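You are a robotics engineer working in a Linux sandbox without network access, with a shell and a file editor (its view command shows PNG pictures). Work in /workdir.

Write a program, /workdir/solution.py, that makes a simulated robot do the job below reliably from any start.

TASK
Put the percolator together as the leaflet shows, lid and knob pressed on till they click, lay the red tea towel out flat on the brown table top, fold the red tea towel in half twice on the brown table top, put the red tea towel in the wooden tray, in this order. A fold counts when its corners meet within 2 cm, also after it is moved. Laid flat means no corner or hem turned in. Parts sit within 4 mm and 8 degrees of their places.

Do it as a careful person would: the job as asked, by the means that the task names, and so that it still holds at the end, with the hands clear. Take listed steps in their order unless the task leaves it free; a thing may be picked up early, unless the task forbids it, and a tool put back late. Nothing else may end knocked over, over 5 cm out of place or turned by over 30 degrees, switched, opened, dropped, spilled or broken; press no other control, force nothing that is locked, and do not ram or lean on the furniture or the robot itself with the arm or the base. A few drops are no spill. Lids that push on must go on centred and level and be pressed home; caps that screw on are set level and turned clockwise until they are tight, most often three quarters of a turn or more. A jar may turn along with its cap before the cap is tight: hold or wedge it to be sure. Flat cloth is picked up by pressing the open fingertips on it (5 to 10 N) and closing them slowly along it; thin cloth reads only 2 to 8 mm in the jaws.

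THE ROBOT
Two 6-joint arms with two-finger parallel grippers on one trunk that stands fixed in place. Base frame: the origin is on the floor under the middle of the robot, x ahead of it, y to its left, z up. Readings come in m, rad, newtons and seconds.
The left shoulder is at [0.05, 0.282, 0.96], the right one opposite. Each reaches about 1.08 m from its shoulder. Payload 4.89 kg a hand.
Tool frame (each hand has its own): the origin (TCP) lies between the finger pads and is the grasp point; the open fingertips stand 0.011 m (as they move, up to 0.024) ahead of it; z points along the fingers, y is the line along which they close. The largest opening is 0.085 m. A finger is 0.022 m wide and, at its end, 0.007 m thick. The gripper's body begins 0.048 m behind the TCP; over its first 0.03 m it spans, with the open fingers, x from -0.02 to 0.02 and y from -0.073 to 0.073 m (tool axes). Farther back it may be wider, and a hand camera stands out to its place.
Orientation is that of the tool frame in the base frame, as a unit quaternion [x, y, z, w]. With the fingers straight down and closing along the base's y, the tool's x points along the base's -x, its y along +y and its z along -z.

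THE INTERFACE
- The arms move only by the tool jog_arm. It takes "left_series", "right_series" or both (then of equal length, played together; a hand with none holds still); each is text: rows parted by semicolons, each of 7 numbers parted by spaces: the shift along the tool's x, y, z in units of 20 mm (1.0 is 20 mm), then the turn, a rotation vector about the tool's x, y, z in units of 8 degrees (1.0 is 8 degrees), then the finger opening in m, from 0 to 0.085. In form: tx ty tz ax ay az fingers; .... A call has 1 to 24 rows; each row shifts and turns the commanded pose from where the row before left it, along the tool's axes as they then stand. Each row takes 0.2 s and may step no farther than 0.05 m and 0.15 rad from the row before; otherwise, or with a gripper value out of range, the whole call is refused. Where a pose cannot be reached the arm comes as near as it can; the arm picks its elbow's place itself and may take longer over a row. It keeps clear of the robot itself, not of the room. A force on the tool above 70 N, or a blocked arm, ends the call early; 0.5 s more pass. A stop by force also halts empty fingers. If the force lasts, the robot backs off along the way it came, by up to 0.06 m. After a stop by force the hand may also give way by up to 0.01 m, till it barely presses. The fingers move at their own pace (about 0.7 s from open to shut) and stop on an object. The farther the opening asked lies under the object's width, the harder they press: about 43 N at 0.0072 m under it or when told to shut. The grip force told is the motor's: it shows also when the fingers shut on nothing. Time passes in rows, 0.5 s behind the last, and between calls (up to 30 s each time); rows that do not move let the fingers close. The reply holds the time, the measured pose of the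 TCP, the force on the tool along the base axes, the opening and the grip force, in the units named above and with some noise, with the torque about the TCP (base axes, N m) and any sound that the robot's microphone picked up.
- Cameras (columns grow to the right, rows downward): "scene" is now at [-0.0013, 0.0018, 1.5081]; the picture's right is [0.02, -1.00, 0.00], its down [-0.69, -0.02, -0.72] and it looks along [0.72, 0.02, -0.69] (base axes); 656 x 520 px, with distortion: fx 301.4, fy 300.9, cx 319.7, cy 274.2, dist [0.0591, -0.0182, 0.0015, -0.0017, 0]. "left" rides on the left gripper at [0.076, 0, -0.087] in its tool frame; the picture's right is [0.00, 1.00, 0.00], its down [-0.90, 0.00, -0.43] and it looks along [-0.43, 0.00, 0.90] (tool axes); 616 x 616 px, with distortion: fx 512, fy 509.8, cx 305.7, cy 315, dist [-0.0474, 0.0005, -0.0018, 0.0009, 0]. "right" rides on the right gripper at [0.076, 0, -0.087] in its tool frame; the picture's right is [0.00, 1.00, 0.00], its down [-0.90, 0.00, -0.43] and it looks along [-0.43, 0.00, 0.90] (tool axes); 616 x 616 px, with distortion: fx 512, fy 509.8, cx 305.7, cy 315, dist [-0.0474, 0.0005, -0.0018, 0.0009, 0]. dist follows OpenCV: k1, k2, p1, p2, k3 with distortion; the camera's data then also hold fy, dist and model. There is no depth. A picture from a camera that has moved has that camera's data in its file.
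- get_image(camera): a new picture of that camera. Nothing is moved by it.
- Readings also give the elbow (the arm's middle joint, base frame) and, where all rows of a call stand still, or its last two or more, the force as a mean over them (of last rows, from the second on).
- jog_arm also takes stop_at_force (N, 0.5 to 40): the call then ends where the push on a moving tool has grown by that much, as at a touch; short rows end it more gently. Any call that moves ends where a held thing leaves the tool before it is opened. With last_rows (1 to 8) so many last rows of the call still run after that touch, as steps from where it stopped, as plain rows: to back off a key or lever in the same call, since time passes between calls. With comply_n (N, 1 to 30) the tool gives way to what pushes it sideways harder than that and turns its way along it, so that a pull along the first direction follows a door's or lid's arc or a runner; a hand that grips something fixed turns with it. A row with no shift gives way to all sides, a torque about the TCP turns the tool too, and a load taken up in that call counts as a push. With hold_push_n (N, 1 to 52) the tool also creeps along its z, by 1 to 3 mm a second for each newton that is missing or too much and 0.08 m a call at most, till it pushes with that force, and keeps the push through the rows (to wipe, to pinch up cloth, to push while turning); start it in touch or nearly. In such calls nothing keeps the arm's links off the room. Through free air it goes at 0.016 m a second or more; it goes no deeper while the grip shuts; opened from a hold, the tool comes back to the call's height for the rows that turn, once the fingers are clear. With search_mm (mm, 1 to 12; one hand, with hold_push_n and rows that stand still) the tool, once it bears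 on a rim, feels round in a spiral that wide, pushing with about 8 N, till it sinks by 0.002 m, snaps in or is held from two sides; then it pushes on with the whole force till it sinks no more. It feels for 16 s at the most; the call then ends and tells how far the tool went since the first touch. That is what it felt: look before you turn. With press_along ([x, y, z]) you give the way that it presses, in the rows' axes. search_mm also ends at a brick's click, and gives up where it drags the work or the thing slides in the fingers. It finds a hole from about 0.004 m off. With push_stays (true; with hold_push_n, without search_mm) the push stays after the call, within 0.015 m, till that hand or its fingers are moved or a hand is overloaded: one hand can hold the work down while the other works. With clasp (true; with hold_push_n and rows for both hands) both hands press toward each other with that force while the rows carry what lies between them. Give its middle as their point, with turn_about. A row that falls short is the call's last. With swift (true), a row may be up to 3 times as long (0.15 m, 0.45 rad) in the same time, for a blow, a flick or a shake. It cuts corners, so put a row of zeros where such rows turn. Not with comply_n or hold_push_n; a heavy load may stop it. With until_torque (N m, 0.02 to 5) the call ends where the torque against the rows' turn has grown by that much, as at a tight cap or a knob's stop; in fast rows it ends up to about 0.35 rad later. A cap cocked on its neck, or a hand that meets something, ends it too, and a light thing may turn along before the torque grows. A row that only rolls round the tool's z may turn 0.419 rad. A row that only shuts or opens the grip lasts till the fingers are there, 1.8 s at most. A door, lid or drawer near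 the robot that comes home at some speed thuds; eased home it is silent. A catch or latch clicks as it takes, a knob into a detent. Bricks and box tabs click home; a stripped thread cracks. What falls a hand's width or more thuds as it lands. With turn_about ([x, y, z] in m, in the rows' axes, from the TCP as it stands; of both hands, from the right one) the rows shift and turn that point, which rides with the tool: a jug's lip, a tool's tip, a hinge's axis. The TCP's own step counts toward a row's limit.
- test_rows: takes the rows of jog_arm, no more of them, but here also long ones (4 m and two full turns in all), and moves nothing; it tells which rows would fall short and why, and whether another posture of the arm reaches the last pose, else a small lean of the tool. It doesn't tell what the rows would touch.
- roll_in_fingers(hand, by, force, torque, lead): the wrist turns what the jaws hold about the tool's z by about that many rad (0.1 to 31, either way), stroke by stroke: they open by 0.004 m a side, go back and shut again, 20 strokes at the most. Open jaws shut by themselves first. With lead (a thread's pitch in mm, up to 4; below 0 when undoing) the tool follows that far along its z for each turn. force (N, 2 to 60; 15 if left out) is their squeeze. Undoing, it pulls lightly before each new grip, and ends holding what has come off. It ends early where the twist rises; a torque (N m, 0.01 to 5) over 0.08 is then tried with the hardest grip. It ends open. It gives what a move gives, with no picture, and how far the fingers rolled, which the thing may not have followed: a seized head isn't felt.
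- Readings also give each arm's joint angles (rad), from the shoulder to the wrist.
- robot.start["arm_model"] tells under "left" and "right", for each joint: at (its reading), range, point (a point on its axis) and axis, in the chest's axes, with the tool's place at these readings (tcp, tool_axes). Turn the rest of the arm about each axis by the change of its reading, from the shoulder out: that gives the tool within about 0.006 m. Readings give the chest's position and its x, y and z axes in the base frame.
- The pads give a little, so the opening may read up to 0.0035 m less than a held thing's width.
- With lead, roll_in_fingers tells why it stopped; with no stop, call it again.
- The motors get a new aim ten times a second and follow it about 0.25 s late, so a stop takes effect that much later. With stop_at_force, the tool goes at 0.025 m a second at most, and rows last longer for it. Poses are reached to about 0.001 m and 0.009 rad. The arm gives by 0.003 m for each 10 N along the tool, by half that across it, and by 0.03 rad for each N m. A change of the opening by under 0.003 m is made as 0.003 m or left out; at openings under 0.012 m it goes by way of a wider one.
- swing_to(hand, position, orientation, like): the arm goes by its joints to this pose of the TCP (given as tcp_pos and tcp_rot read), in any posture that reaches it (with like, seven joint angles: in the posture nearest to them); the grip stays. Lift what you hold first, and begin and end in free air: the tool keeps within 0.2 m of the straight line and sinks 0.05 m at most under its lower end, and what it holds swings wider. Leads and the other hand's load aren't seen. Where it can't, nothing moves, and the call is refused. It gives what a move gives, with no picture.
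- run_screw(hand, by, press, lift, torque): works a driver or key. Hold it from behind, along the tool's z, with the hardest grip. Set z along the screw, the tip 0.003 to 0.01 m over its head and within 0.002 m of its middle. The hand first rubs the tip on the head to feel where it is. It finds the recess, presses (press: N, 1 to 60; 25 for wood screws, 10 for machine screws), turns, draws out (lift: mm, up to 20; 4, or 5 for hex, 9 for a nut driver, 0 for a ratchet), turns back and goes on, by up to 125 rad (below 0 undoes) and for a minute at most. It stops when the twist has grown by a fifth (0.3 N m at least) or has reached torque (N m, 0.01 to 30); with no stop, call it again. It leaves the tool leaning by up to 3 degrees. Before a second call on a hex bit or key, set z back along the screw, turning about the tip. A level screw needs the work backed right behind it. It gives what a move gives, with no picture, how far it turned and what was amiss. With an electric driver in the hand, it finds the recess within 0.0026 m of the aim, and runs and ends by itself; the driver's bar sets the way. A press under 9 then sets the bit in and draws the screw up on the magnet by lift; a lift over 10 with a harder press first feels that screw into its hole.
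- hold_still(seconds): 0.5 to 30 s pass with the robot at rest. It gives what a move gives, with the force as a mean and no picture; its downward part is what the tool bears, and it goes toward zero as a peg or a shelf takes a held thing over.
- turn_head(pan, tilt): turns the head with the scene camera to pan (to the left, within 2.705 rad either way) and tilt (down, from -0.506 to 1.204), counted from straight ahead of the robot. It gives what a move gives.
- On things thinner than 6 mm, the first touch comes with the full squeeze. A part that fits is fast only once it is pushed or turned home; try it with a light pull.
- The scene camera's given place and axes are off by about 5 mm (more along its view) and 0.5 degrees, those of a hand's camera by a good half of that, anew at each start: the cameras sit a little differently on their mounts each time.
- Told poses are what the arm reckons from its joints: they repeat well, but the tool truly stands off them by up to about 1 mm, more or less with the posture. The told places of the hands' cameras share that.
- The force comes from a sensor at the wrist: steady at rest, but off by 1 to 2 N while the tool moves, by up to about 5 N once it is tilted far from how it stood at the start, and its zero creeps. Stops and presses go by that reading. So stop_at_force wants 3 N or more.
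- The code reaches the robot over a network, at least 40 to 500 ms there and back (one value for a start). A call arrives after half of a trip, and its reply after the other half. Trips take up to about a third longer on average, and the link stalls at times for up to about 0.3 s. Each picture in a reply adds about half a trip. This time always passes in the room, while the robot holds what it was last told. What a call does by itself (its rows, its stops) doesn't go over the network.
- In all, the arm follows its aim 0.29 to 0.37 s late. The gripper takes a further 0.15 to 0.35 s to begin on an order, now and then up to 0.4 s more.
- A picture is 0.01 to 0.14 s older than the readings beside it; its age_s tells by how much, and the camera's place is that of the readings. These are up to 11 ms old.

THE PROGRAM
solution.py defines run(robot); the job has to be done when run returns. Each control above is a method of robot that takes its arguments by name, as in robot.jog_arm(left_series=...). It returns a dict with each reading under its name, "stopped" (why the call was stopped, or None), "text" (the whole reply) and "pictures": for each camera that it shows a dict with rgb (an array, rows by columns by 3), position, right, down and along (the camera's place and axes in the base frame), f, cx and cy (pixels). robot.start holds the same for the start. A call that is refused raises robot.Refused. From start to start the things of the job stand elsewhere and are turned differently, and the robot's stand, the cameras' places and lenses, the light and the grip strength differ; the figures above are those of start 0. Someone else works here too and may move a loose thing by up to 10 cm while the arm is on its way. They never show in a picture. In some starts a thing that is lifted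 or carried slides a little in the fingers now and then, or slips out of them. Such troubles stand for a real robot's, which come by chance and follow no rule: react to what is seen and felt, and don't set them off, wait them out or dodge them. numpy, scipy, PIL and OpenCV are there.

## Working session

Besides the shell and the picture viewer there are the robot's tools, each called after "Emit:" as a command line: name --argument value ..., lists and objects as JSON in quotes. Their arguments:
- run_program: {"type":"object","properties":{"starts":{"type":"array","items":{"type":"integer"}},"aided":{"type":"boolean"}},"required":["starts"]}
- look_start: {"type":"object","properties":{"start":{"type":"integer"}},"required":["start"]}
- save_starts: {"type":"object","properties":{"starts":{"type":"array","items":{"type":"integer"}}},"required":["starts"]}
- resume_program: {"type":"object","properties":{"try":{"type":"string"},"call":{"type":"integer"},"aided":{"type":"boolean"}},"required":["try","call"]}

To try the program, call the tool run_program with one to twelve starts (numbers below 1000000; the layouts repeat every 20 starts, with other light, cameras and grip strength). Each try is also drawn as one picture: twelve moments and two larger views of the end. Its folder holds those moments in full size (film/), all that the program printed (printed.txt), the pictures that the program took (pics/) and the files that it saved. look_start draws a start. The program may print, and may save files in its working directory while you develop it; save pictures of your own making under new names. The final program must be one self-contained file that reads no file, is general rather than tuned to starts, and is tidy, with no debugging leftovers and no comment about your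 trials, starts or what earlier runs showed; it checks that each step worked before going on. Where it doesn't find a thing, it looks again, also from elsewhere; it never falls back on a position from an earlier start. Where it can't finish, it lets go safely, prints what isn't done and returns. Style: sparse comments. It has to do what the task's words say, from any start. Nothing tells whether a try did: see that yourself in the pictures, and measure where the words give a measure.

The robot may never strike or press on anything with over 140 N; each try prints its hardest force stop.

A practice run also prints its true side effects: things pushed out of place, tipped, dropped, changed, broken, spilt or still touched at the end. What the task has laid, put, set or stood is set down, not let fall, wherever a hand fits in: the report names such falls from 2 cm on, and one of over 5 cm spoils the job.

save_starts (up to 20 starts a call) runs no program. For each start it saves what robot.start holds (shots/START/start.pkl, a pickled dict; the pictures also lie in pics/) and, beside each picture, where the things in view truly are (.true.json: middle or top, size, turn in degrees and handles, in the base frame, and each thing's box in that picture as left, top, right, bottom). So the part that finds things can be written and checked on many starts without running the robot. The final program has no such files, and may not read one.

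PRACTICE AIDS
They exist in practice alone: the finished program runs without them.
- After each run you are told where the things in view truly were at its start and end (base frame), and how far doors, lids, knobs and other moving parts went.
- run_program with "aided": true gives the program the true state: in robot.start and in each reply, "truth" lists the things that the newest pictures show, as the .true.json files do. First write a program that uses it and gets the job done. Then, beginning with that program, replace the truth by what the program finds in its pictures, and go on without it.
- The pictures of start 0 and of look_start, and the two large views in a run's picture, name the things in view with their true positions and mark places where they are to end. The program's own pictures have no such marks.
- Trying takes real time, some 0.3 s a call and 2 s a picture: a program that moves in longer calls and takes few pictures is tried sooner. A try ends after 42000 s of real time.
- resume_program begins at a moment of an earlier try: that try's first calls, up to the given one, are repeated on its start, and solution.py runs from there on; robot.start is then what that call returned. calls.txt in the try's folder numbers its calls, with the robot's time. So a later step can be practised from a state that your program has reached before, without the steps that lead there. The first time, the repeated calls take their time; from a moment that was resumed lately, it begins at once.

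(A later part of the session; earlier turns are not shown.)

```bash
cd /workdir && cat src/a_geo.py src/b_eye.py src/c_parts.py
```

```text
"""Puts the percolator together, then spreads the tea towel, folds it twice and lays it in the tray."""
from collections import namedtuple

import cv2
import numpy as np
from scipy import ndimage as ndi
from scipy.spatial.transform import Rotation as Rot

TABLE = 0.74
X, Y, UP = np.eye(3)
DOWN = np.diag([-1.0, 1.0, -1.0])
OPEN = 0.085


class Trouble(Exception):
    pass


def norm(v):
    return np.linalg.norm(v, axis=-1)


def unit(v):
    v = np.asarray(v, float)
    return v / (norm(v)[..., None] + 1e-12)


def cross(a, b):
    return a[..., 0] * b[..., 1] - a[..., 1] * b[..., 0]


def left_of(v):
    return np.stack([-v[..., 1], v[..., 0]], -1)


def heading(v):
    return np.degrees(np.arctan2(v[1], v[0]))


def toward(degrees):
    a = np.radians(degrees)
    return np.stack([np.cos(a), np.sin(a)], -1)


def at(xy, height=0.0):
    return np.array([xy[0], xy[1], TABLE + height])


def turn(axis, degrees):
    return Rot.from_rotvec(np.radians(degrees) * unit(axis)).as_matrix()


def tool(yaw=0.0, lean=0.0, roll=0.0):
    """Fingers down, tipped by lean toward the heading yaw, and rolled about their own line."""
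    return turn(UP, yaw) @ turn(Y, -lean) @ turn(UP, roll) @ DOWN


def tip_ahead(width):
    return np.sqrt(0.0575 ** 2 - (width / 2 - 0.0055) ** 2) - 0.033


def tip_drop(R, width):
    """How far the lowest point of the rounded fingertips lies under the TCP."""
    return -R[2, 2] * (tip_ahead(width) - 0.004) + 0.004 + 0.007 * abs(R[2, 0]) + (width / 2 + 0.006) * abs(R[2, 1])


class Chain:
    """An arm's kinematics."""

    def __init__(self, model, chest):
        self.used = [i for i, a in enumerate(model["axis"]) if np.any(a)]
        self.zero, self.range, point, axis = (np.array(model[k], float)[self.used] for k in ("at", "range", "point", "axis"))
        self.point, self.axis = point + chest, unit(axis)
        self.tcp = np.array(model["tcp"]) + chest
        self.axes = Rot.from_matrix(np.array(model["tool_axes"]).T).as_matrix()

    def forward(self, q):
        R, t, points, axes = np.eye(3), np.zeros(3), [], []
        for T, p, a in zip(Rot.from_rotvec(self.axis * (q - self.zero)[:, None]).as_matrix(), self.point, self.axis):
            points.append(R @ p + t)
            axes.append(R @ a)
            t, R = t + R @ (p - T @ p), R @ T
        return R @ self.tcp + t, R @ self.axes, np.array(points), np.array(axes)

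    def solve(self, pos, R, q):
        """Joint angles near q for the pose, or None where it is out of reach or close to a singular posture."""
        for _ in range(25):
            p0, R0, points, axes = self.forward(q)
            miss = np.r_[pos - p0, 0.3 * Rot.from_matrix(R @ R0.T).as_rotvec()]
            J = np.vstack([np.cross(axes, p0 - points).T, 0.3 * axes.T])
            if norm(miss) < 5e-4:
                return q if abs(q[2]) > 0.3 and abs(np.sin(q[4])) > 0.3 else None
            step = np.linalg.solve(J.T @ J + 1e-4 * np.eye(len(q)), J.T @ miss)
            q = np.clip(q + step * min(1, 0.4 / np.abs(step).max()), self.range[:, 0] + 0.06, self.range[:, 1] - 0.06)
        return None


# Cameras

MOUNT_AT = np.array([0.0764, 0.0, -0.0868])
MOUNT = turn(Y, -25.48) @ turn(UP, 90)


def sample(image, uv):
    flat = uv.reshape(-1, 2).astype(np.float32)
    grid = np.pad(flat, ((0, -len(flat) % 512), (0, 0))).reshape(-1, 512, 2)
    out = cv2.remap(image, grid, None, cv2.INTER_LINEAR, borderMode=cv2.BORDER_REPLICATE)
    return out.reshape(-1, *image.shape[2:])[:len(flat)].reshape(*uv.shape[:-1], *image.shape[2:])


class View:
    def __init__(self, picture):
        self.rgb = np.ascontiguousarray(picture["rgb"])
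        self.pos = np.array(picture["position"], float)
        self.R = Rot.from_matrix(np.array([picture[k] for k in ("right", "down", "along")], float).T).as_matrix()
        self.K = np.array([[picture["f"], 0, picture["cx"]], [0, picture.get("fy", picture["f"]), picture["cy"]], [0, 0, 1.0]])
        self.dist = np.array(picture.get("dist", np.zeros(5)), float)
        self.tone = cv2.GaussianBlur(np.sqrt(self.rgb.astype(np.float32) + 4), (0, 0), 0.8)
        self.mask = np.pad(np.full(np.subtract(self.rgb.shape[:2], 6), 255, np.uint8), 3)

    def project(self, points):
        c = (np.asarray(points, float) - self.pos) @ self.R
        x, y = (np.clip(c[..., i] / np.maximum(c[..., 2], 1e-3), -1.7, 1.7) for i in (0, 1))
        k1, k2, p1, p2, k3 = self.dist
        r = x * x + y * y
        near = np.minimum(r, 2.5)
        gain = 1 + near * (k1 + near * (k2 + near * k3))
        u, v = x * gain + 2 * p1 * x * y + p2 * (r + 2 * x * x), y * gain + p1 * (r + 2 * y * y) + 2 * p2 * x * y
        return np.stack([self.K[0, 0] * u + self.K[0, 2], self.K[1, 1] * v + self.K[1, 2]], -1)

    def sees(self, uv):
        return sample(self.mask, uv) > 200

    def hide(self, points, margin=0):
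        hull = cv2.convexHull(self.project(points).round().astype(np.int32))
        cv2.fillConvexPoly(self.mask, hull, 0)
        if margin:
            cv2.polylines(self.mask, [hull], True, 0, 2 * margin)

    def normals(self, points, tangents):
        uv = self.project(points)
        return uv, -left_of(unit(self.project(points + 1e-4 * tangents) - uv))

    def steps(self, uv, normals, polarity, span=0.7):
        d = sample(self.tone, uv + normals * span) - sample(self.tone, uv - normals * span)
        return np.where(polarity == 0, np.sqrt((d * d).mean(-1)), np.maximum(0, polarity * d.mean(-1)))


def fit_edges(view, model, guess, spread, reaches=(5, 3, 1.5, 1.5)):
    """Moves a model's edges (points, tangents, polarities) onto the picture's; gives its parameters and the share found."""
    x, spread, share = np.array(guess, float), np.array(spread, float), 0.0
    for reach in reaches:
        points, tangents, polarity = model(x)
        uv, n = view.normals(points, tangents)
        off = np.arange(-reach - 0.5, reach + 0.51, 0.5)
        s = view.steps(uv[:, None] + off[:, None] * n[:, None], n[:, None], polarity[:, None])
        peak = (s[:, 1:-1] >= s[:, :-2]) & (s[:, 1:-1] > s[:, 2:])
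        i, k = np.arange(len(s)), (peak * s[:, 1:-1] * np.exp(-0.5 * (off[1:-1] / reach) ** 2)).argmax(1) + 1
        before, top, after = s[i, k - 1], s[i, k], s[i, k + 1]
        seen = view.sees(uv)
        good = seen & peak[i, k - 1] & (top > 0.2)
        if good.sum() < 8:
            return x, 0.0
        aim = uv + (off[k] + 0.25 * good * (before - after) / np.minimum(before - 2 * top + after, -1e-6))[:, None] * n

        def miss(y):
            return ((view.project(model(y)[0]) - aim) * n).sum(1)

        J = np.stack([(miss(x + e * 1e-3) - miss(x)) * 1e3 for e in np.diag(spread)], 1)
        for _ in range(6):
            r = miss(x)
            w = good * np.minimum(top, 0.8) / (1 + (r / (0.35 * reach)) ** 2) ** 2
            x = x - spread * np.linalg.solve(J.T @ (J * w[:, None]) + np.eye(len(x)), J.T @ (w * r) + (x - guess) / spread)
        share = (good & (np.abs(miss(x)) < 1.0)).sum() / max(seen.sum(), 0.4 * len(seen))
    return x, share


def pad_edges():
    """The edges of the open finger pads, in the tool frame."""
    face, joint, back, near, far, tip, heel, nose = 0.0425, 0.04397, 0.04909, 0.011, -0.01086, 0.01093, -0.0265, 0.00913
    lines = [((near, joint, -0.0245), (near, joint, 0.004), -1, 16), ((near, back, 0.004), (near, back, -0.0245), 0, 16),
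             ((far, face, -0.0245), (far, face, 0.004), 1, 16), ((-0.005, face, tip), (0.005, face, tip), 1, 8),
             ((near, 0.048, heel), (near, 0.045, heel), -1, 8), ((0.01, 0.0435, nose), (0.01, 0.048, nose), 0, 8)]
    rows = [(*(p * [1, side, 1]), *(unit(np.subtract(b, a)) * [1, side, 1]), polarity * side)
            for side in (1, -1) for a, b, polarity, count in lines for p in np.linspace(a, b, count)]
    return np.array(rows)[:, :3], np.array(rows)[:, 3:6], np.array(rows)[:, 6]


def camera_seat(picture):
    """Where the hand's camera truly sits on the tool, from where it sees the open pads; None if they don't show well."""
    view = View(picture)
    view.pos, view.R = MOUNT_AT, MOUNT
    points, tangents, polarity = pad_edges()
    grid = np.arange(-0.0108, 0.011, 0.0006)
    shifts = np.stack(np.meshgrid(grid, grid, grid[::2]), -1).reshape(-1, 3)
    _, n = view.normals(points, tangents)
    score = np.minimum(view.steps(view.project(points[::3] + shifts[:, None]), n[::3], polarity[::3], 2.0), 1.2).mean(1)
    x, share = fit_edges(view, lambda y: (Rot.from_rotvec(y[3:]).apply(points) + y[:3], tangents, polarity),
                         np.r_[shifts[score.argmax()], 0, -0.0032, 0], [0.01] * 3 + [0.005] * 3)
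    back = turn(Y, -0.18) @ Rot.from_rotvec(-x[3:]).as_matrix()
    return (back @ (MOUNT_AT - x[:3]), back @ MOUNT) if share > 0.75 else None


def box(xs, ys, zs):
    return np.array([(x, y, z) for x in xs for y in ys for z in zs])


def hand_view(picture, seat, width):
    view = View(picture)
    view.tool_R = view.R @ MOUNT.T
    view.tool_pos = view.pos - view.tool_R @ MOUNT_AT
    view.pos, view.R = view.tool_pos + view.tool_R @ seat[0], view.tool_R @ seat[1]
    y, tip = width / 2, tip_ahead(width)
    pad = box((-0.011, 0.011), (y, y + 0.0066), (tip - 0.002, tip - 0.038))
    link = np.vstack([box((-0.007, 0.007), (y + 0.006, y + 0.013), [tip - 0.007]),
                      box((-0.013, 0.013), (y + 0.002, y + 0.016), (tip - 0.036, tip - 0.07))])
    knuckle = np.vstack([box((-0.014, 0.014), (y + 0.01, y + 0.033), [tip - 0.045]), box((-0.014, 0.014), (y + 0.01, 0.07), [-0.058])])
    for side in (1, -1):
        for piece in (pad, link, knuckle):
            view.hide(view.tool_pos + (piece * [1, side, 1]) @ view.tool_R.T, 4)
    return view


def chroma(rgb, blur=1.0):
    x = np.log(cv2.GaussianBlur(rgb.astype(np.float32), (0, 0), blur) + 4)
    return x[..., 0] - x[..., 1], x[..., 1] - x[..., 2], x.mean(2)


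# The percolator's parts as the cameras see them

# rings: (radius, height, polarity, whole); walls: (radius, height) at both ends; paint: (radius, height) of a plain ring
Shape = namedtuple("Shape", "name colour radius top rings walls paint")
POT = Shape("pot", "blue", 0.05, 0.125, [(0.043, 0.125, 0, True), (0.0398, 0.125, -1, True), (0.05, 0.0, 0, False)],
            [(0.0497, 0.005, 0.0433, 0.12)], (0.036, 0.118))
STEM = Shape("pump stem", "grey", 0.025, 0.116, [(0.025, 0.0035, 1, True), (0.01, 0.061, 0, True), (0.0038, 0.1152, 0, True)],
             [(0.004, 0.072, 0.004, 0.112)], (0.017, 0.004))
BASKET = Shape("basket", "grey", 0.029, 0.038, [(0.029, 0.038, 1, True), (0.0263, 0.038, -1, True), (0.007, 0.037, 1, True),
                                                (0.0044, 0.037, -1, True), (0.029, 0.0, 0, False)], [], (0.02, 0.03))
DISC = Shape("spreader disc", "grey", 0.03, 0.014, [(0.0297, 0.0033, 1, True), (0.008, 0.014, 0, True), (0.0044, 0.014, -1, True)],
             [], (0.026, 0.003))
LID = Shape("lid", "blue", 0.045, 0.029, [(0.0445, 0.0094, 0, True), (0.009, 0.029, 0, True)], [], (0.033, 0.013))
KNOB = Shape("knob", "green", 0.015, 0.026, [(0.015, 0.023, 1, True), (0.015, 0.0, 0, False)], [(0.015, 0.003, 0.015, 0.02)],
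             (0.008, 0.024))
PARTS = [STEM, BASKET, DISC, LID, KNOB]
Pose = namedtuple("Pose", "foot axis share")


def edges_of(shape, foot, axis, eye, density=1.0):
    """The edges of a round thing that show from the eye; foot may be an array of places."""
    foot = np.asarray(foot, float)[..., None, :]
    u = unit(eye - foot - ((eye - foot) @ axis)[..., None] * axis)
    v = np.cross(axis, u)
    points, tangents, polarity = [], [], []
    for radius, height, sign, whole in shape.rings:
        count = int(density * (12 + 1100 * radius))
        a = (np.linspace(0, 2 * np.pi, count, endpoint=False) if whole else np.linspace(-1.1, 1.1, count // 2))[:, None]
        points.append(foot + height * axis + radius * (np.cos(a) * u + np.sin(a) * v))
        tangents.append(np.cos(a) * v - np.sin(a) * u)
        polarity += [sign] * len(a)
    for r0, h0, r1, h1 in shape.walls:
        t = np.linspace(0, 1, int(8 * density))[:, None]
        radius, height = r0 + (r1 - r0) * t, h0 + (h1 - h0) * t
        slant = np.clip((r0 + (r1 - r0) / (h1 - h0) * ((eye - foot) @ axis - h0)) / ((eye - foot) * u).sum(-1), -0.9, 0.9)[..., None]
        for side in (1, -1):
            points.append(foot + height * axis + radius * (slant * u + side * np.sqrt(1 - slant ** 2) * v))
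            tangents.append(np.broadcast_to(axis, points[-1].shape))
            polarity += [0] * len(t)
    return np.concatenate(points, -2), np.concatenate(tangents, -2), np.array(polarity)


def fit_shape(view, shape, foot, axis=UP, shift=0.004, lift=0.0006, tilt=1e-4, reaches=(5, 3, 1.5, 1.5)):
    top = foot + shape.top * axis

    def pose(x):
        leaning = Rot.from_rotvec([x[3], x[4], 0]).apply(axis)
        return top + x[:3] - shape.top * leaning, leaning

    x, share = fit_edges(view, lambda y: edges_of(shape, *pose(y), view.pos), np.zeros(5), [shift, shift, lift, tilt, tilt], reaches)
    return Pose(*pose(x), share)


def edge_scores(view, shape, feet, axis=UP, span=1.5):
    points, tangents, polarity = edges_of(shape, feet, axis, view.pos, 0.5)
    uv, n = view.normals(points, tangents)
    seen = view.sees(uv)
    return (np.minimum(view.steps(uv, n, polarity, span), 1.0) * seen).sum(-1) / np.maximum(seen.sum(-1), 0.6 * seen.shape[-1])


def painted(view, colour):
    red, yellow, _ = chroma(view.rgb, 1.5)
    if colour == "blue":
        return (red + yellow < -0.25).astype(np.float32)
    pale = (np.abs(yellow) < 0.22) & (red > -0.3)
    return (pale & (red < (0.04 if colour == "green" else 0.22))).astype(np.float32)


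def best_fit(view, shape, feet, gap, tries=3, span=1.5, axis=UP, **freedom):
    """Fits the shape from the most promising of these places."""
    best = Pose(np.zeros(3), UP, 0.0)
    scores = edge_scores(view, shape, feet, axis, span) if len(feet) else np.zeros(1)
    for _ in range(tries):
        if scores.max() < 0.2:
            break
        foot = feet[scores.argmax()]
        best = max(best, fit_shape(view, shape, foot, axis, **freedom), key=lambda p: p.share)
        scores = scores * (norm(feet - foot) > gap)
    return best


def grid(xs, ys, zs, step):
    return np.stack(np.meshgrid(*(np.arange(lo, hi + 1e-6, step) for lo, hi in (xs, ys, zs))), -1).reshape(-1, 3)


def find_on_table(view, shape, xs, ys):
    step = np.clip(0.006 * (view.pos[2] - TABLE - shape.top), 0.001, 0.0025)
    feet = grid(xs, ys, (TABLE, TABLE), step)
    uv = view.project(feet[:, None] + np.c_[shape.paint[0] * toward(np.arange(0, 360, 45)), np.full(8, shape.paint[1])])
    seen = view.sees(uv)
    feet = feet[(sample(painted(view, shape.colour), uv) * seen).sum(1) > np.maximum(0.7 * seen.sum(1), 2.5)]
    return best_fit(view, shape, feet, 0.005, 5)
```

```bash
cd /workdir && cat src/d_rig.py src/e_pot.py dev/dbg.py dev/r1.py
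```

```text
# Moving the robot

class Rig:
    def __init__(self, robot):
        self.robot, self.reply = robot, robot.start
        self.left, self.right = Hand(self, "left"), Hand(self, "right")

    def play(self, paths, **options):
        """Sends rows of (place, axes, opening) for one hand or both; True if nothing stopped them."""
        last = {hand: (hand.pos, hand.R) for hand in paths}
        count = len(next(iter(paths.values())))
        size = int(np.ceil(count / np.ceil(count / 24)))
        for first in range(0, count, size):
            series = {}
            for hand, path in paths.items():
                rows = []
                for pos, R, hand.asked in path[first:first + size]:
                    pos0, R0 = last[hand]
                    spin = Rot.from_matrix(R0.T @ R).as_rotvec(degrees=True)
                    rows.append(" ".join("%.5f" % v for v in (*(R0.T @ (pos - pos0) / 0.02), *(spin / 8), hand.asked)))
                    last[hand] = pos, R
                series[hand.name + "_series"] = "; ".join(rows)
            self.reply = self.robot.jog_arm(**series, **options)
            if self.reply["stopped"]:
                return False
        return True

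    def glide(self, routes, speed=0.22, ease=0.4, **options):
        """Leads the hands together through their waypoints (place, axes, opening); what is None or left out stays."""
        knots = {}
        for hand, route in routes.items():
            knots[hand] = [(hand.pos, hand.R, hand.asked)]
            for stop in route:
                knots[hand].append(tuple(old if new is None else new for old, new in zip(knots[hand][-1], (*stop, None, None))))
        legs = np.max([[max(norm(b[0] - a[0]) / speed, Rot.from_matrix(a[1].T @ b[1]).magnitude() / 0.68, 1e-3)
                        for a, b in zip(k, k[1:])] for k in knots.values()], 0)
        count = int(np.ceil((legs.sum() + ease) / 0.2))
        pace = np.minimum(1, np.minimum(np.arange(count) + 0.5, count - 0.5 - np.arange(count)) * 0.2 / max(ease, 1e-3))
        pace = pace if pace.sum() * 0.2 >= legs.sum() else np.ones(count)
        along = np.interp(np.cumsum(pace) / pace.sum() * legs.sum(), np.r_[0, np.cumsum(legs)], np.arange(len(legs) + 1))
        paths = {hand: [] for hand in routes}
        for hand, k in knots.items():
            for s in along:
                i = min(int(s), len(legs) - 1)
                (p0, R0, _), (p1, R1, width) = k[i], k[i + 1]
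                spin = Rot.from_rotvec(Rot.from_matrix(R0.T @ R1).as_rotvec() * (s - i)).as_matrix()
                paths[hand].append((p0 + (p1 - p0) * (s - i), R0 @ spin, width))
        return self.play(paths, **options)

    def wait(self, seconds=0.5):
        self.reply = self.robot.hold_still(seconds=seconds)

    def scene(self):
        return View(self.robot.get_image(camera="scene")["pictures"]["scene"])


class Hand:
    def __init__(self, rig, name):
        self.rig, self.name, self.asked = rig, name, OPEN
        self.side = 1 if name == "left" else -1
        self.chain = Chain(rig.reply["arm_model"][name], np.array(rig.reply["chest position"]))
        self.seat = camera_seat(rig.reply["pictures"][name])

    def reading(self, key):
        return np.array(self.rig.reply[self.name + "_" + key], float)

    pos = property(lambda self: self.reading("tcp_pos"))
    R = property(lambda self: Rot.from_quat(self.reading("tcp_rot")).as_matrix())
    width = property(lambda self: float(self.reading("width")))
    force = property(lambda self: self.reading("contact_force"))

    def look(self):
        picture = self.rig.robot.get_image(camera=self.name)["pictures"][self.name]
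        if self.seat is None and self.width > OPEN - 0.001:
            self.seat = camera_seat(picture)
        return hand_view(picture, self.seat or (MOUNT_AT, MOUNT), self.width)

    def bearing(self, xy):
        return heading(np.asarray(xy[:2]) - self.chain.point[0, :2])

    def reaches(self, *poses):
        q = self.reading("joint angles")[self.chain.used]
        for pos, R in poses:
            q = self.chain.solve(pos, R, q)
            if q is None:
                return False
        return True

    def move(self, *route, **options):
        return self.rig.glide({self: route}, **options)

    def shift(self, by, **options):
        return self.move((self.pos + by,), **options)

    def settle(self, pos, R):
        self.move((pos, R), speed=0.12)
        if norm(self.pos - pos) > 0.0012:
            self.move((pos, R), speed=0.12, ease=0.2)

    def feel(self, pos, speed=0.025, force=4):
        """Goes straight toward pos; True if it got there without a touch."""
        return self.move((pos,), speed=speed, ease=0, stop_at_force=force)

    def grip(self, width):
        self.rig.play({self: [(self.pos, self.R, width)]})
        return self.width


# Putting the percolator together

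# grip: the width held; opening: the jaws before and after; tips: the fingertips' height over the part's foot;
# entry, seat: the height of its foot over the table where it meets its place and where it is home; press: N
Job = namedtuple("Job", "shape grip opening tips entry seat press")
JOBS = [Job(STEM, 0.008, 0.03, 0.092, 0.012, 0.004, 0), Job(BASKET, 0.014, 0.026, 0.0292, 0.120, 0.065, 0),
        Job(DISC, 0.016, 0.034, 0.005, 0.120, 0.103, 0), Job(LID, 0.018, 0.038, 0.0195, 0.125, 0.1186, 48),
        Job(KNOB, 0.03, 0.048, 0.010, 0.1476, 0.137, 48)]
STEM_END = STEM._replace(rings=STEM.rings[2:], walls=[(0.004, 0.102, 0.004, 0.114)])


def hand_balls(width):
    """The hand as balls (x, y, z, radius) in the tool frame."""
    y, tip = width / 2, tip_ahead(width)
    half = [(x, y + 0.004, z, 0.006) for x in (-0.006, 0.006) for z in (tip - 0.006, tip - 0.018)]
    half += [(0, y + 0.006, tip - 0.035, 0.014), (0, y + 0.018, tip - 0.052, 0.018), (0, 0.053, -0.065, 0.02), (0, 0.02, -0.068, 0.022)]
    middle = [(0, 0, -0.11, 0.045), (0, 0, -0.16, 0.045), (0.045, 0, -0.1, 0.02), (0.08, 0.012, -0.095, 0.022), (0.08, -0.012, -0.095, 0.022)]
    return np.array(half + [(x, -y, z, r) for x, y, z, r in half] + middle)


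def clearance(pos, R, width, posts):
    """The least gap between the hand and upright posts (x, y, radius, height)."""
    balls, posts = hand_balls(width), np.array(posts)
    centres = (pos + balls[:, :3] @ R.T)[:, None]
    beside, above = norm(centres[..., :2] - posts[:, :2]) - posts[:, 2], centres[..., 2] - TABLE - posts[:, 3]
    return (np.hypot(np.maximum(beside, 0), np.maximum(above, 0)) - balls[:, 3:]).min()


def spout_heading(view, foot):
    red, yellow, light = chroma(view.rgb)
    dark = ((light < np.median(light) - 0.3) & (np.abs(red) < 0.2) & (np.abs(yellow) < 0.2)).astype(np.float32)
    body = View.__new__(View)
    body.__dict__.update(view.__dict__, mask=view.mask.copy())
    body.hide(np.array([foot + [*(r * toward(a)), h] for a in range(0, 360, 15) for r, h in ((0.05, 0), (0.043, 0.125))]), 2)
    angles = np.arange(0, 360, 2)
    score = 0
    for image, outline in ((painted(view, "blue"), [(0.062, 0.078), (0.068, 0.088), (0.074, 0.1), (0.078, 0.11)]),
                           (dark, [(-0.058, 0.11), (-0.07, 0.11), (-0.078, 0.1), (-0.078, 0.08), (-0.078, 0.06), (-0.068, 0.04)])):
        uv = view.project(np.stack([foot + np.c_[r * toward(angles), np.full(len(angles), h)] for r, h in outline], 1))
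        score = score + ((sample(image, uv) - 0.3) * body.sees(uv)).mean(1)
    return angles[ndi.gaussian_filter1d(score, 2, mode="wrap").argmax()]


class Assembly:
    def __init__(self, rig):
        self.rig, self.hand = rig, rig.right
        self.places, self.spout = {}, 0.0

    def posts(self, without):
        pot = self.places[POT.name][:2]
        posts = [(*pot, 0.05, 0.13)] + [(*(pot + r * toward(self.spout)), 0.014, 0.122) for r in (-0.078, -0.06, 0.06, 0.078)]
        for shape in PARTS:
            if shape is not without and shape.name in self.places:
                posts.append((*self.places[shape.name][:2], shape.radius, shape.top))
        return posts

    def travel(self, pos, R, width=None, height=0.2):
        hand = self.hand
        z = max(TABLE + height, min(hand.pos[2], pos[2]))
        return hand.move((np.r_[hand.pos[:2], max(z, hand.pos[2])],), (np.r_[pos[:2], max(z, pos[2])], R, width), (pos,))

    def survey(self, wanted):
        """Looks over the table from one place after another, till the wanted things are found."""
        missing = list(wanted)
        for x, y, yaw in ((0.74, -0.3, 0), (0.76, -0.08, 0), (0.84, -0.4, 0), (0.85, -0.1, 15), (0.66, -0.2, 0), (0.76, 0.1, 20)):
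            if not missing:
                break
            self.travel(at((x, y), 0.31), tool(yaw, 5), OPEN)
            view = self.hand.look()
            for shape in list(missing):
                found = find_on_table(view, shape, (0.62, 1.05), (-0.58, 0.3))
                log("survey", shape.name, found.foot, round(found.share, 2))
                if found.share > 0.64:
                    missing.remove(shape)
                    self.places[shape.name] = found.foot
                    if shape is POT:
                        self.spout = spout_heading(view, found.foot)
        return not missing

    def held_at(self, job, foot, R):
        return foot + UP * (job.tips + tip_drop(R, job.grip))

    def plan(self, job):
        """The tool's axes for taking the part and for setting it in the pot."""
        hand, foot, pot = self.hand, self.places[job.shape.name], self.places[POT.name]
        options = []
        for lean in (10, 18, 26, 34):
            for swing in (0, 20, -20, 40, -40, 60, -60, 80, -80, 100, -100):
                R = tool(hand.bearing(foot) + swing, lean)
                gap = min(clearance(self.held_at(job, foot, R) + UP * h, R, job.opening, self.posts(job.shape)) for h in (0, 0.03, 0.06))
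                options.append((lean / 10 + abs(swing) / 50 + 400 * max(0, 0.015 - gap), lean, R))
        for _, lean, R in sorted(options, key=lambda o: o[0]):
            Rp = tool(hand.bearing(pot), lean)
            if hand.reaches((self.held_at(job, foot, R), R), (self.held_at(job, foot + UP * 0.17, R), R),
                            (self.held_at(job, pot + UP * (max(job.entry, 0.125) + 0.05), Rp), Rp)):
                return R, Rp
        raise Trouble("the %s is out of reach" % job.shape.name)

    def take(self, job):
        hand, shape = self.hand, job.shape
        for _ in range(4):
            R, Rp = self.plan(job)
            foot = self.places[shape.name]
            self.travel(at(foot, shape.top + 0.045), R, job.opening)
            found = find_on_table(hand.look(), shape, foot[0] + np.array([-0.02, 0.02]), foot[1] + np.array([-0.02, 0.02]))
            log("hover", shape.name, found.foot, round(found.share, 2))
            if found.share < 0.6:
                if not self.survey([shape]):
                    break
                continue
            self.places[shape.name] = found.foot
            grasp = self.held_at(job, found.foot, R)
            above = np.r_[grasp[:2], TABLE + shape.top + 0.004 + tip_drop(R, job.opening)]
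            hand.settle(above, R)
            ok = hand.feel(grasp)
            log("down", ok, (hand.pos - grasp) * 1000, hand.force)
            width = hand.grip(0)
            log("grip", width, hand.reading("gripper_force"), hand.force)
            if abs(width - job.grip) < 0.005:
                return Rp, hand.R.T @ (found.foot - hand.pos), hand.R.T @ UP
            hand.grip(job.opening)
        raise Trouble("the %s could not be picked up" % shape.name)

    def fit(self, job):
        hand, shape = self.hand, job.shape
        R, foot, axis = self.take(job)
        del self.places[shape.name]
        pot = self.places[POT.name]
        over = pot + UP * (max(job.entry, 0.125) + 0.045) - R @ foot
        ok = self.travel(over, R, height=over[2] - TABLE)
        log("carried", ok, hand.width, hand.force, (hand.pos - over) * 1000)
        view = hand.look()
        held = fit_shape(view, shape, view.tool_pos + view.tool_R @ foot, view.tool_R @ axis, 0.002, 0.002, 0.03)
        log("held", (view.tool_R.T @ (held.foot - view.tool_pos) - foot) * 1000, held.axis, round(held.share, 2))
        foot, axis = view.tool_R.T @ (held.foot - view.tool_pos), view.tool_R.T @ held.axis
        view.hide(edges_of(shape, held.foot, held.axis, view.pos)[0], 3)
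        found = best_fit(view, POT if shape is not KNOB else LID, grid(*[(c - 0.01, c + 0.01) for c in pot[:2]], [TABLE + (0.1186 if shape is KNOB else 0)] * 2, 0.001), 0.003, lift=0.002)
        log("pot", found.foot, round(found.share, 2), (found.foot - pot) * 1000)
        aim = found.foot.copy()
        floor = found.foot[2] - (0.1186 if shape is KNOB else 0)
        self.places[POT.name] = at(aim)
        if shape in (BASKET, DISC):
            aim = aim + self.off
        upright = Rot.align_vectors([UP], [R @ axis])[0].as_matrix() @ R

        def place(height):
            return np.r_[aim[:2], floor + height] - upright @ foot

        hand.settle(place(job.entry + 0.005), upright)
        log("entry", (hand.pos - place(job.entry + 0.005)) * 1000, hand.force)
        ok = hand.feel(place(max(job.entry - 0.006, job.seat - 0.004)), 0.01)
        log("in", ok, (hand.pos - place(0)) * 1000, hand.force)
        if ok and job.entry - job.seat > 0.003:
            ok = hand.feel(place(job.seat - 0.004), 0.02)
            log("seat", ok, (hand.pos - place(0)) * 1000, hand.force)
        if job.press:
            for push in (20, 35, 50):
                self.rig.play({hand: [(hand.pos, hand.R, 0)] * 5}, hold_push_n=push, press_along=list(-hand.R[2]))
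                log("press", push, (hand.pos - place(0)) * 1000, hand.force, hand.width)
                if "snap" in self.rig.reply["text"]:
                    break
        if shape is KNOB:
            p0 = hand.pos
            hand.move((p0 + UP * 0.022,), speed=0.02)
            log("lift", (hand.pos - p0) * 1000, hand.force)
            hand.move((np.r_[0.85, -0.4, p0[2] + 0.007],), speed=0.1)
            log("park", (hand.pos - p0) * 1000, hand.force)
            hand.feel(hand.pos - UP * 0.02, 0.01, 6)
            log("parked", (hand.pos - p0) * 1000, hand.force)
            aim = aim + hand.pos - p0
        hand.grip(job.grip + 0.008)
        hand.move((np.r_[hand.pos[:2], TABLE + max(0.125, job.seat + shape.top) + 0.06],))
        view = hand.look()
        pot = fit_shape(view, POT, at(aim), lift=0.002)
        got = best_fit(view, shape, grid(*[(c - 0.005, c + 0.005) for c in aim[:2]], [floor + job.seat] * 2, 0.0007), 0.002, lift=0.001)
        log("after", pot.foot, round(pot.share, 2), (got.foot - pot.foot) * 1000, round(got.share, 2))
        if shape in (STEM, BASKET):
            self.off = (got.foot - pot.foot) * [1, 1, 0]
        log("truth", TRUTH(shape))

    def run(self):
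        if not self.survey([POT] + PARTS):
            raise Trouble("not all of the percolator's parts were found")
        log("spout", self.spout)
        for job in JOBS:
            log("==", job.shape.name)
            self.fit(job)


np.set_printoptions(precision=4, suppress=True, linewidth=200)
_log = open('log.txt', 'w')
_state = {}
def log(*a): print('%5.1f' % _state.get('time', 0), *a, file=_log, flush=True)
_N={'pot':'percolator pot','pump stem':'pump stem','basket':'grounds basket','spreader disc':'spreader disc','lid':'percolator lid','knob':'lid knob'}
def TRUTH(s):
    t=_state.get('truth',{}).get(_N.get(getattr(s,'name',None),s))
    return t and {k:t[k] for k in('centre','tilt','foot_top_z','own_corners','lies_open') if k in t}
class Spy:
    def __init__(s, robot): s._r=robot; s.start=robot.start; s.Refused=robot.Refused; s.n=0
    def __getattr__(s, k):
        f=getattr(s._r,k)
        def g(**kw):
            r=f(**kw); s.n+=1
            if 'time' in r: _state['time']=r['time']
            for t in r.get('truth') or []: _state.setdefault('truth',{})[t['name']]=t
            if k=='get_image': log('  pic',s.n,kw['camera'])
            else:
                ex=[l[:160] for l in r['text'].split('\n') if l and not l.startswith(('left_','right_','time','chest','head','left joints','right joints'))]
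                if ex: log('  !!',s.n,ex)
            return r
        return g
def run(robot):
    rig=Rig(Spy(robot))
    try: Assembly(rig).run()
    except Trouble as e: print(e)
```

```bash
cd /workdir && cat dev/cv.py dev/e5.py dev/e6.py dev/base.py; cat mont.py vis.py truthlib.py pics.py; ls runs; ls runs/009_start21 | head -30
```

```text
TABLE=0.74
class View:
    def __init__(s,pic):
        s.rgb=np.asarray(pic['rgb']); s.pos=np.array(pic['position'],float)
        s.R=Rot.from_matrix(np.array([pic['right'],pic['down'],pic['along']],float).T).as_matrix()
        s.K=np.array([[pic['f'],0,pic['cx']],[0,pic.get('fy',pic['f']),pic['cy']],[0,0,1.]])
        s.dist=np.array(pic.get('dist',np.zeros(5)),float)
    def project(s,P):
        c=(np.asarray(P,float)-s.pos)@s.R
        z=np.maximum(c[...,2],1e-3); x=np.clip(c[...,0]/z,-1.7,1.7); y=np.clip(c[...,1]/z,-1.7,1.7)
        k1,k2,p1,p2,k3=s.dist; r=x*x+y*y; rr=np.minimum(r,2.5); g=1+rr*(k1+rr*(k2+rr*k3))
        u=x*g+2*p1*x*y+p2*(r+2*x*x); v=y*g+p1*(r+2*y*y)+2*p2*x*y
        return np.stack([s.K[0,0]*u+s.K[0,2],s.K[1,1]*v+s.K[1,2]],-1)
    def rays(s,uv):
        n=cv2.undistortPoints(np.asarray(uv,float).reshape(-1,1,2),s.K,s.dist).reshape(-1,2)
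        return np.c_[n,np.ones(len(n))]@s.R.T
    def onto(s,uv,z):
        d=s.rays(uv); return s.pos+d*((z-s.pos[2])/d[:,2])[:,None]
def finger_mask(width=0.085):
    m=np.full((616,616),255,np.uint8); s=(0.085-width)*2050
    for side in(-1,1):
        pts=np.array([[305,470],[240-s,372],[175-s,372],[160-s,440],[185-s*1.1,616],[330,616]],float)
        pts[:,0]=306+side*pts[:,0]; cv2.fillPoly(m,[pts.astype(np.int32)],0)
    return m
def chroma(rgb,sigma=1.0):
    x=np.log(cv2.GaussianBlur(rgb.astype(np.float32),(0,0),sigma)+4)
    return x[...,0]-x[...,1],x[...,1]-x[...,2],x.mean(2)
class Plan:
    """A picture redrawn as seen from straight above, a pixel to the millimetre: rows run along x, columns along y."""
    def __init__(s,view,box,z=TABLE,mask=None):
        s.x0,s.y0=box[0],box[2]; s.view=view
        X,Y=np.meshgrid(np.arange(box[0],box[1],0.001),np.arange(box[2],box[3],0.001),indexing='ij')
        uv=view.project(np.stack([X,Y,np.full_like(X,z)],-1)).astype(np.float32)
        s.rgb=cv2.remap(view.rgb,uv,None,cv2.INTER_LINEAR,borderMode=cv2.BORDER_REPLICATE)
        s.seen=cv2.remap(np.full(view.rgb.shape[:2],255,np.uint8) if mask is None else mask,uv,None,cv2.INTER_NEAREST)>0
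    def world(s,px): return np.asarray(px,float)[...,::-1]*0.001+[s.x0,s.y0]
    def pixel(s,xy): return ((np.asarray(xy,float)[...,:2]-[s.x0,s.y0])*1000)[...,::-1]
def disk(r): return cv2.getStructuringElement(cv2.MORPH_ELLIPSE,(2*r+1,2*r+1))
def cloth_mask(rgb,seen):
    a,b,l=chroma(rgb)
    aw,bw,lw=(np.median(c[seen]) for c in(a,b,l))
    for _ in range(2):
        f=(b-bw)-0.3*(a-aw)
        wood=seen&(np.abs(f)<0.12)&(np.abs(a-aw)<0.17)
        aw,bw,lw=(np.median(c[wood]) for c in(a,b,l))
    f=(b-bw)-0.3*(a-aw)
    red=seen&(a-aw>0.2)&(f<-0.15)&(l>lw-0.6)
    red=cv2.morphologyEx(red.astype(np.uint8),cv2.MORPH_OPEN,disk(2))
    if red.sum()<100: return None,a
    near=cv2.dilate(red,disk(28))>0
    w=(wood&~near).astype(np.float32)+1e-6*wood
    w=np.maximum(w,0.05*wood)
    small=lambda m: cv2.resize(cv2.GaussianBlur(cv2.resize(m,None,fx=0.125,fy=0.125,interpolation=cv2.INTER_AREA),(0,0),4),m.shape[::-1])
    level=small(f*w)/(small(w.astype(np.float32))+1e-6)
    cut=0.55*np.median(f[red>0])+0.45*level
    m=(seen&near&(f<cut)&(a-aw>-0.62)&((l>lw-0.25)|(a-aw>-0.1))).astype(np.uint8)
    m=cv2.morphologyEx(m,cv2.MORPH_OPEN,disk(1))
    m=cv2.morphologyEx(m,cv2.MORPH_CLOSE,disk(2))
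    n,lab=cv2.connectedComponents(m)
    k=np.bincount(lab[red>0],minlength=n); k[0]=0
    c=max(cv2.findContours((lab==k.argmax()).astype(np.uint8),cv2.RETR_EXTERNAL,cv2.CHAIN_APPROX_NONE)[0],key=cv2.contourArea)
    return cv2.drawContours(np.zeros_like(m),[c],0,1,-1),a
def outline(mask):
    c=max(cv2.findContours(mask,cv2.RETR_EXTERNAL,cv2.CHAIN_APPROX_NONE)[0],key=cv2.contourArea)[:,0].astype(float)
    c=ndi.gaussian_filter1d(c,1.2,axis=0,mode='wrap'); c=np.vstack([c,c[:1]])
    t=np.r_[0,np.cumsum(np.linalg.norm(np.diff(c,axis=0),axis=1))]; u=np.arange(0,t[-1],1.0)
    return np.c_[np.interp(u,t,c[:,0]),np.interp(u,t,c[:,1])]
def cross(a,b): return a[...,0]*b[...,1]-a[...,1]*b[...,0]
def unit(v): return v/np.linalg.norm(v,axis=-1,keepdims=True)
def find_tips(plan,mask,redness):
    c=outline(mask); n=len(c)
    sign=np.sign(cross(c,np.roll(c,-1,0)).sum())
    u,v=unit(c-np.roll(c,12,0)),unit(np.roll(c,-12,0)-c)
    turn=np.degrees(np.arctan2(sign*cross(u,v),(u*v).sum(1)))
    gx,gy=cv2.Sobel(redness,cv2.CV_32F,1,0,ksize=5),cv2.Sobel(redness,cv2.CV_32F,0,1,ksize=5)
    g=gx+1j*gy; inner=cv2.erode(mask,disk(4))>0; rim=cv2.distanceTransform(plan.seen.astype(np.uint8),cv2.DIST_L2,3,) 
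    tips=[]
    for i in np.flatnonzero((turn>40)&(turn==ndi.maximum_filter1d(turn,21,mode='wrap'))):
        dirs=[];mids=[];bend=0
        for sgn in(1,-1):
            q=c[(i+sgn*np.arange(5,30))%n]; m=q.mean(0); _,sv,vt=np.linalg.svd(q-m)
            d=vt[0]*np.sign(vt[0]@(m-c[i])); dirs.append(d); mids.append(m); bend=max(bend,sv[1]/5)
        angle=np.degrees(np.arccos(np.clip(dirs[0]@dirs[1],-1,1)))
        if not 25<angle<150: continue
        at=mids[0]+dirs[0]*cross(mids[1]-mids[0],dirs[1])/cross(dirs[0],dirs[1])
        blunt=np.linalg.norm(at-c[i])
        if blunt>6: at=c[i]
        x,y=np.round(c[i]).astype(int)
        if rim[y,x]<8 or min(x,y,mask.shape[1]-x,mask.shape[0]-y)<8: continue
        zone=np.zeros_like(mask); cv2.circle(zone,(int(x),int(y)),48,1,-1)
        h=g[(zone>0)&inner]; e=np.abs(h)**2
        weave=(e*np.exp(4j*np.angle(h))).sum()/(e.sum()+1e-9)
        along=min((weave*np.exp(-4j*np.arctan2(d[1],d[0]))).real for d in dirs)
        tips.append(dict(at=plan.world(at),edges=[d[::-1] for d in dirs],angle=angle,bend=bend,blunt=blunt,along=along))
    for t in tips:
        t['score']=t['along']-abs(t['angle']-90)/40-max(0,t['bend']-0.3)/2-max(0,t['blunt']-2.5)/8
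    return sorted(tips,key=lambda t:-t['score'])
def pinch(b,h,xy,R,w0,push=7,n=6):
    b.go(h,[*xy,0.80],R,w0)
    b.go(h,[*xy,0.772])
    b.go(h,[*xy,0.752],step=0.005,stop_at_force=4); b.show(h,'touch')
    p,R=b.cmd[h]
    b.play({h:[(p,R,w0)]*2+[(p,R,w0*(1-k/n)) for k in range(1,n+1)]+[(p,R,0)]*2},hold_push_n=push); b.show(h,'pinch')
def airgrab(b,h,o,cam):
    s=1 if h=='left' else -1
    b.wait(0.5)
    k=b.towel(cam,'hang'); i=k[:,2].argmin(); p=b.cmd[o][0]
    tip=np.array([0.76,0.14,0.89]); R=tool(-45*s,75)
    b.play({h:b.line(h,tip-R[:,2]*0.12,R,0.07),o:b.line(o,p+tip-k[i])})
    b.wait(0.5)
    k=b.towel(cam,'pre')
    b.go(h,k[i]+[0,0,0.014]-R[:,2]*0.006)
    b.go(h,w=0,n=1); b.show(h,'air'); b.pic(h)
    D=np.linalg.norm(b.cmd['left'][0]-b.cmd['right'][0]); log('D',D)
    return i,D
def lay(b,yl,yr,H,x1=0.66):
    RL,RR=tool(0,35,-90),tool(0,35,90)
    x0=x1+H+0.05
    b.both(([x0,yl,0.765+H],RL),([x0,yr,0.765+H],RR)); b.wait(0.5); b.towel('scene','sheet')
    b.both(([x0-0.09,yl,0.765+H-0.07],RL),([x0-0.09,yr,0.765+H-0.07],RR),step=0.03)
    b.both(([x1,yl,0.785],RL),([x1,yr,0.785],RR),step=0.03)
def run(robot):
    b=Bot(robot)
    t=b.truth('red tea towel',robot.start); c=np.array(t['centre']); k=np.array(t['own_corners'])
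    ty=b.truth('wooden tray inside',robot.start); a=np.radians(ty['yaw']); ymax=ty['top'][1]-0.11*abs(np.sin(a))-0.145*abs(np.cos(a))-0.03
    g=k[0]*0.55+c*0.45
    b.both(([0.55,0.38,1.05],tool(-30,40)),([g[0],g[1],0.84],tool(20,20),0.06))
    b.go('right',[g[0],g[1],0.773])
    b.go('right',w=0.0,n=1); b.show('right')
    b.both(([0.56,0.33,0.98],tool(-45,75)),([0.76,0.12,1.18],tool(25,45)))
    A,D=airgrab(b,'left','right','left')
    e=np.array([0.45,-0.9,0]); e/=np.linalg.norm(e)
    pl=np.array([0.72,0.18,1.12])
    b.both((pl,tool(-55,20)),(pl+e*min(D*0.85,0.25),tool(20,50)))
    b.go('right',w=0.085,n=1)
    b.go('right',b.cmd['right'][0]-b.cmd['right'][1][:,2]*0.08)
    b.both(([0.76,0.16,1.34],tool(-40,45)),([0.56,-0.08,0.98],tool(45,75)))
    C,D=airgrab(b,'right','left','right')
    RL,RR=tool(0,35,-90),tool(0,35,90)
    m=np.array([0.78,ymax-0.2,1.12]); d=D*0.95
    b.both((m+[0,0.15,0.15],tool(-20,40,-45)),(m-[0,0.15,0.08],tool(25,55,45)))
    lay(b,ymax,ymax-d,0.2)
    b.go('right',w=0.04,n=1)
    b.go('right',b.cmd['right'][0]+[-0.03,0,0.08])
    b.go('right',[0.68,ymax-0.26,1.02],tool(0,0),0.085)
    k=b.towel('right','tri')
    o=[j for j in range(4) if j not in(A,(A+2)%4)]; j=max(o,key=lambda j:np.linalg.norm(k[j]-k[A]))
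    L=np.linalg.norm(k[j]-k[A]); u=(k[A]-k[j])[:2]/L; n=np.array([u[1],-u[0]]); 
    if n@(k[(A+2)%4]-k[j])[:2]<0: n=-n
    log('A',A,'j',j,'L',L,u,n)
    R=tool(np.degrees(np.arctan2(u[1],u[0])),0); R=ry(-np.radians(10))@R
    b.go('right',[*k[j,:2],0.86],R,0.036); b.pic('right')
    pinch(b,'right',k[j,:2]+u*0.016+n*0.012,R,0.036); b.pic('right')
    b.both((b.cmd['left'][0]+[0.03,0,0.1],None),(b.cmd['right'][0]+[-0.02,0,0.1],None)); b.pic('right')
    L-=0.03
    b.both(([0.8,ymax,1.1],RL),([0.8,ymax-L,1.1],RR))
    lay(b,ymax,ymax-L,0.25)
    b.both((None,None,0.04),(None,None,0.04))
    b.both((b.cmd['left'][0]+[-0.04,0,0.06],None),(b.cmd['right'][0]+[-0.04,0,0.06],None))
    b.both(([0.66,ymax-0.17,1.07],tool(0,0),0.085),([0.6,-0.3,1.0],tool(0,0),0.085))
    b.towel('left','flat')
def run(robot):
    b=Bot(robot); h='right'
    T={t['name']:t for t in robot.start['truth']}
    pot=np.array(T['percolator pot']['centre'])
    for name in['pump stem','grounds basket','spreader disc','percolator lid','lid knob']:
        c=np.array(T[name]['centre']); yaw=np.degrees(np.arctan2(c[1]+0.42,c[0]-0.06))
        b.go(h,[c[0]-0.02,c[1],0.95],tool(yaw,10),0.085)
        top=T[name]['foot_top_z'][1]
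        b.go(h,[c[0],c[1],top+0.03],tool(yaw,10)); b.pic(h)
        if c[0]<0.8:
            b.go(h,[c[0],c[1],top+0.07],tool(yaw,-20)); b.pic(h)
            b.go(h,[c[0]-0.01,c[1],top+0.06],tool(yaw,35)); b.go(h,[c[0]-0.02,c[1],max(0.79,c[2]+0.02)]); b.pic(h)
        b.go(h,[c[0]-0.02,c[1],0.95],tool(yaw,10))
    b.go(h,[pot[0]+0.02,pot[1],0.97],tool(0,0)); b.pic(h)
    b.go(h,[pot[0]+0.04,pot[1],0.93],tool(0,0)); b.pic(h)
    b.go(h,[pot[0]-0.0,pot[1],0.95],tool(0,20,100)); b.pic(h)
    b.go(h,[pot[0]-0.08,pot[1],0.95],tool(0,20,0)); b.go(h,[pot[0]-0.12,pot[1],0.89],tool(0,35,0)); b.pic(h)
import numpy as np, cv2, time, pickle
from scipy.spatial.transform import Rotation as Rot
from scipy import ndimage as ndi
np.set_printoptions(precision=4, suppress=True, linewidth=160)
DOWN = np.diag([-1.0, 1.0, -1.0])
def rz(a): return Rot.from_rotvec([0,0,a]).as_matrix()
def ry(a): return Rot.from_rotvec([0,a,0]).as_matrix()
def rx(a): return Rot.from_rotvec([a,0,0]).as_matrix()
def tool(yaw=0., lean=0., roll=0.):
    return rz(np.radians(yaw)) @ ry(-np.radians(lean)) @ rz(np.radians(roll)) @ DOWN
_log=open('log.txt','w')
def log(*a): print(*a,file=_log,flush=True)
class Bot:
    def __init__(s, robot):
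        s.robot=robot; s.r=robot.start
        s.cmd={h:s.pose(h) for h in('left','right')}
        s.w={h:min(0.085,s.r[h+'_width']) for h in('left','right')}
    def pose(s,h):
        return np.array(s.r[h+'_tcp_pos'],float), Rot.from_quat(s.r[h+'_tcp_rot']).as_matrix()
    def rows(s,h,poses):
        p0,R0=s.cmd[h]; out=[]
        for p,R,w in poses:
            d=R0.T@(p-p0)/0.02; a=Rot.from_matrix(R0.T@R).as_rotvec()/np.radians(8)
            out.append(' '.join('%.5f'%v for v in (*d,*a,w))); p0,R0=p,R
        return '; '.join(out)
    def line(s,h,p,R=None,w=None,step=0.045,astep=0.14,n=None):
        p0,R0=s.cmd[h]; p=np.array(p0 if p is None else p,float); R=R0 if R is None else R
        w=s.w[h] if w is None else w
        rv=Rot.from_matrix(R0.T@R).as_rotvec()
        n=n or max(1,int(np.ceil(max(np.linalg.norm(p-p0)/step,np.linalg.norm(rv)/astep))))
        return [(p0+(p-p0)*k/n,R0@Rot.from_rotvec(rv*k/n).as_matrix(),w) for k in range(1,n+1)]
    def play(s,paths,**kw):
        n=max(len(v) for v in paths.values())
        paths={h:v+[v[-1]]*(n-len(v)) for h,v in paths.items()}
        for i in range(0,n,24):
            a={h+'_series':s.rows(h,v[i:i+24]) for h,v in paths.items()}
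            s.r=s.robot.jog_arm(**a,**kw)
            if s.extra(): log('!!',s.r['time'],[e[:200] for e in s.extra()])
            for h,v in paths.items():
                p,R,w=v[min(n,i+24)-1]; s.cmd[h]=(p,R); s.w[h]=w
            if s.r['stopped'] or kw.get('hold_push_n') or 'out of reach' in s.r['text']:
                for h in paths: s.cmd[h]=s.pose(h)
                if s.r['stopped']: break
        return s.r
    def go(s,h,p=None,R=None,w=None,step=0.045,n=None,**kw):
        r=s.play({h:s.line(h,p,R,w,step,n=n)},**kw)
        return r
    def show(s,h,tag=''):
        p,R=s.pose(h); c,C=s.cmd[h]
        log(tag,h[0],'t',s.r['time'],p,'e',((p-c)*1000).round(1),'F',s.r[h+'_contact_force'],'w',s.r[h+'_width'],s.r[h+'_gripper_force'],(s.r['stopped'] or '')[:70])
    def extra(s):
        return [l for l in s.r['text'].split('\n') if not l.startswith(('left_','right_','time','chest','head','left joints','right joints','stopped in'))]
    def pic(s,c):
        r=s.robot.get_image(camera=c); s.last=r
        return r['pictures'][c]
    def truth(s,name,r=None):
        for t in (r or s.last).get('truth') or []:
            if t['name']==name: return t
    def towel(s,cam,tag=''):
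        s.pic(cam); t=s.truth('red tea towel')
        if t is None: log(tag,'no towel'); return None
        c=np.array(t['own_corners']); log(tag,'T',c.tolist(),t['lies_open'],t['top_z']); return c
    def both(s,L,Rr,step=0.045,**kw):
        a=s.line('left',*L,step=step); c=s.line('right',*Rr,step=step); n=max(len(a),len(c))
        return s.play({'left':s.line('left',*L,n=n),'right':s.line('right',*Rr,n=n)},**kw)
    def wait(s,t): s.r=s.robot.hold_still(seconds=t)
import sys,cv2,numpy as np
def mont(files,cols,out,scale=1.0,crop=None,labels=None):
    ims=[]
    for i,f in enumerate(files):
        im=cv2.imread(f) if isinstance(f,str) else f
        if crop: im=im[crop[1]:crop[3],crop[0]:crop[2]]
        im=cv2.resize(im,None,fx=scale,fy=scale,interpolation=cv2.INTER_CUBIC if scale>1 else cv2.INTER_AREA)
        im=im.copy()
        lab=labels[i] if labels else (f[-28:] if isinstance(f,str) else str(i))
        cv2.putText(im,lab,(3,14),0,0.45,(0,0,0),3);cv2.putText(im,lab,(3,14),0,0.45,(0,255,255),1)
        ims.append(im)
    h=max(i.shape[0] for i in ims);w=max(i.shape[1] for i in ims)
    rows=(len(ims)+cols-1)//cols
    M=np.zeros((rows*h,cols*w,3),np.uint8)
    for i,im in enumerate(ims):
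        M[i//cols*h:i//cols*h+im.shape[0],i%cols*w:i%cols*w+im.shape[1]]=im
    cv2.imwrite(out,M)
if __name__=='__main__':
    mont(sys.argv[4:],int(sys.argv[2]),sys.argv[1],float(sys.argv[3]))
import numpy as np,cv2,json
def load(f):
    d=json.load(open(f[:-4]+'.json')); p={k:(np.array(v) if isinstance(v,list) else v) for k,v in d.items()}
    p['rgb']=cv2.imread(f)[:,:,::-1].copy(); return p
import json,numpy as np
def truth(i):
    t={}
    for c in ['scene','left','right']:
        for th in json.load(open(f'/workdir/shots/{i%20}/pics/000_{c}.true.json'))['things']:
            t.setdefault(th['name'],th)
    return t
import glob,re
def pics(run):
    """list of (file, following log line)"""
    fs=[f for f in sorted(glob.glob(run+'/pics/*.png'),key=lambda f:int(f.split('/')[-1].split('_')[0])) if not f.split('/')[-1].startswith('000_')]
    L=open(run+'/log.txt').read().split('\n'); out=[]; k=0
    for i,l in enumerate(L):
        if l[5:].strip().startswith('pic '):
            if k<len(fs): out.append((fs[k],L[i+1] if i+1<len(L) else ''))
            k+=1
    return out
002_start0
003_start18
004_start1
004_start12
004_start5
004_start9
005_start1
005_start12
005_start5
005_start9
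006_start1
006_start11
006_start12
006_start19
006_start2
006_start8
007_start2
008_start2
008_start4
009_start21
009_start23
009_start25
009_start26
009_start27
009_start28
009_start30
009_start31
009_start33
009_start34
009_start35
009_start36
calls.txt
film
film.png
log.txt
pics
printed.txt
solution.py
```

```bash
cd /workdir && cat shots/0/*scene*.true.json | head -c 6000; ls shots/0 shots/0/*; tail -5 runs/009_start21/calls.txt | cut -c1-300
```

```text
shots/0/start.pkl

shots/0:
pics
start.pkl

shots/0/pics:
000_left.json
000_left.png
000_left.true.json
000_right.json
000_right.png
000_right.true.json
000_scene.json
000_scene.png
000_scene.true.json
73 117.3 s jog_arm
74 119.2 s jog_arm
75 120.6 s jog_arm
76 122.2 s jog_arm
77 122.3 s get_imagecat: 'shots/0/*scene*.true.json': No such file or directory
```

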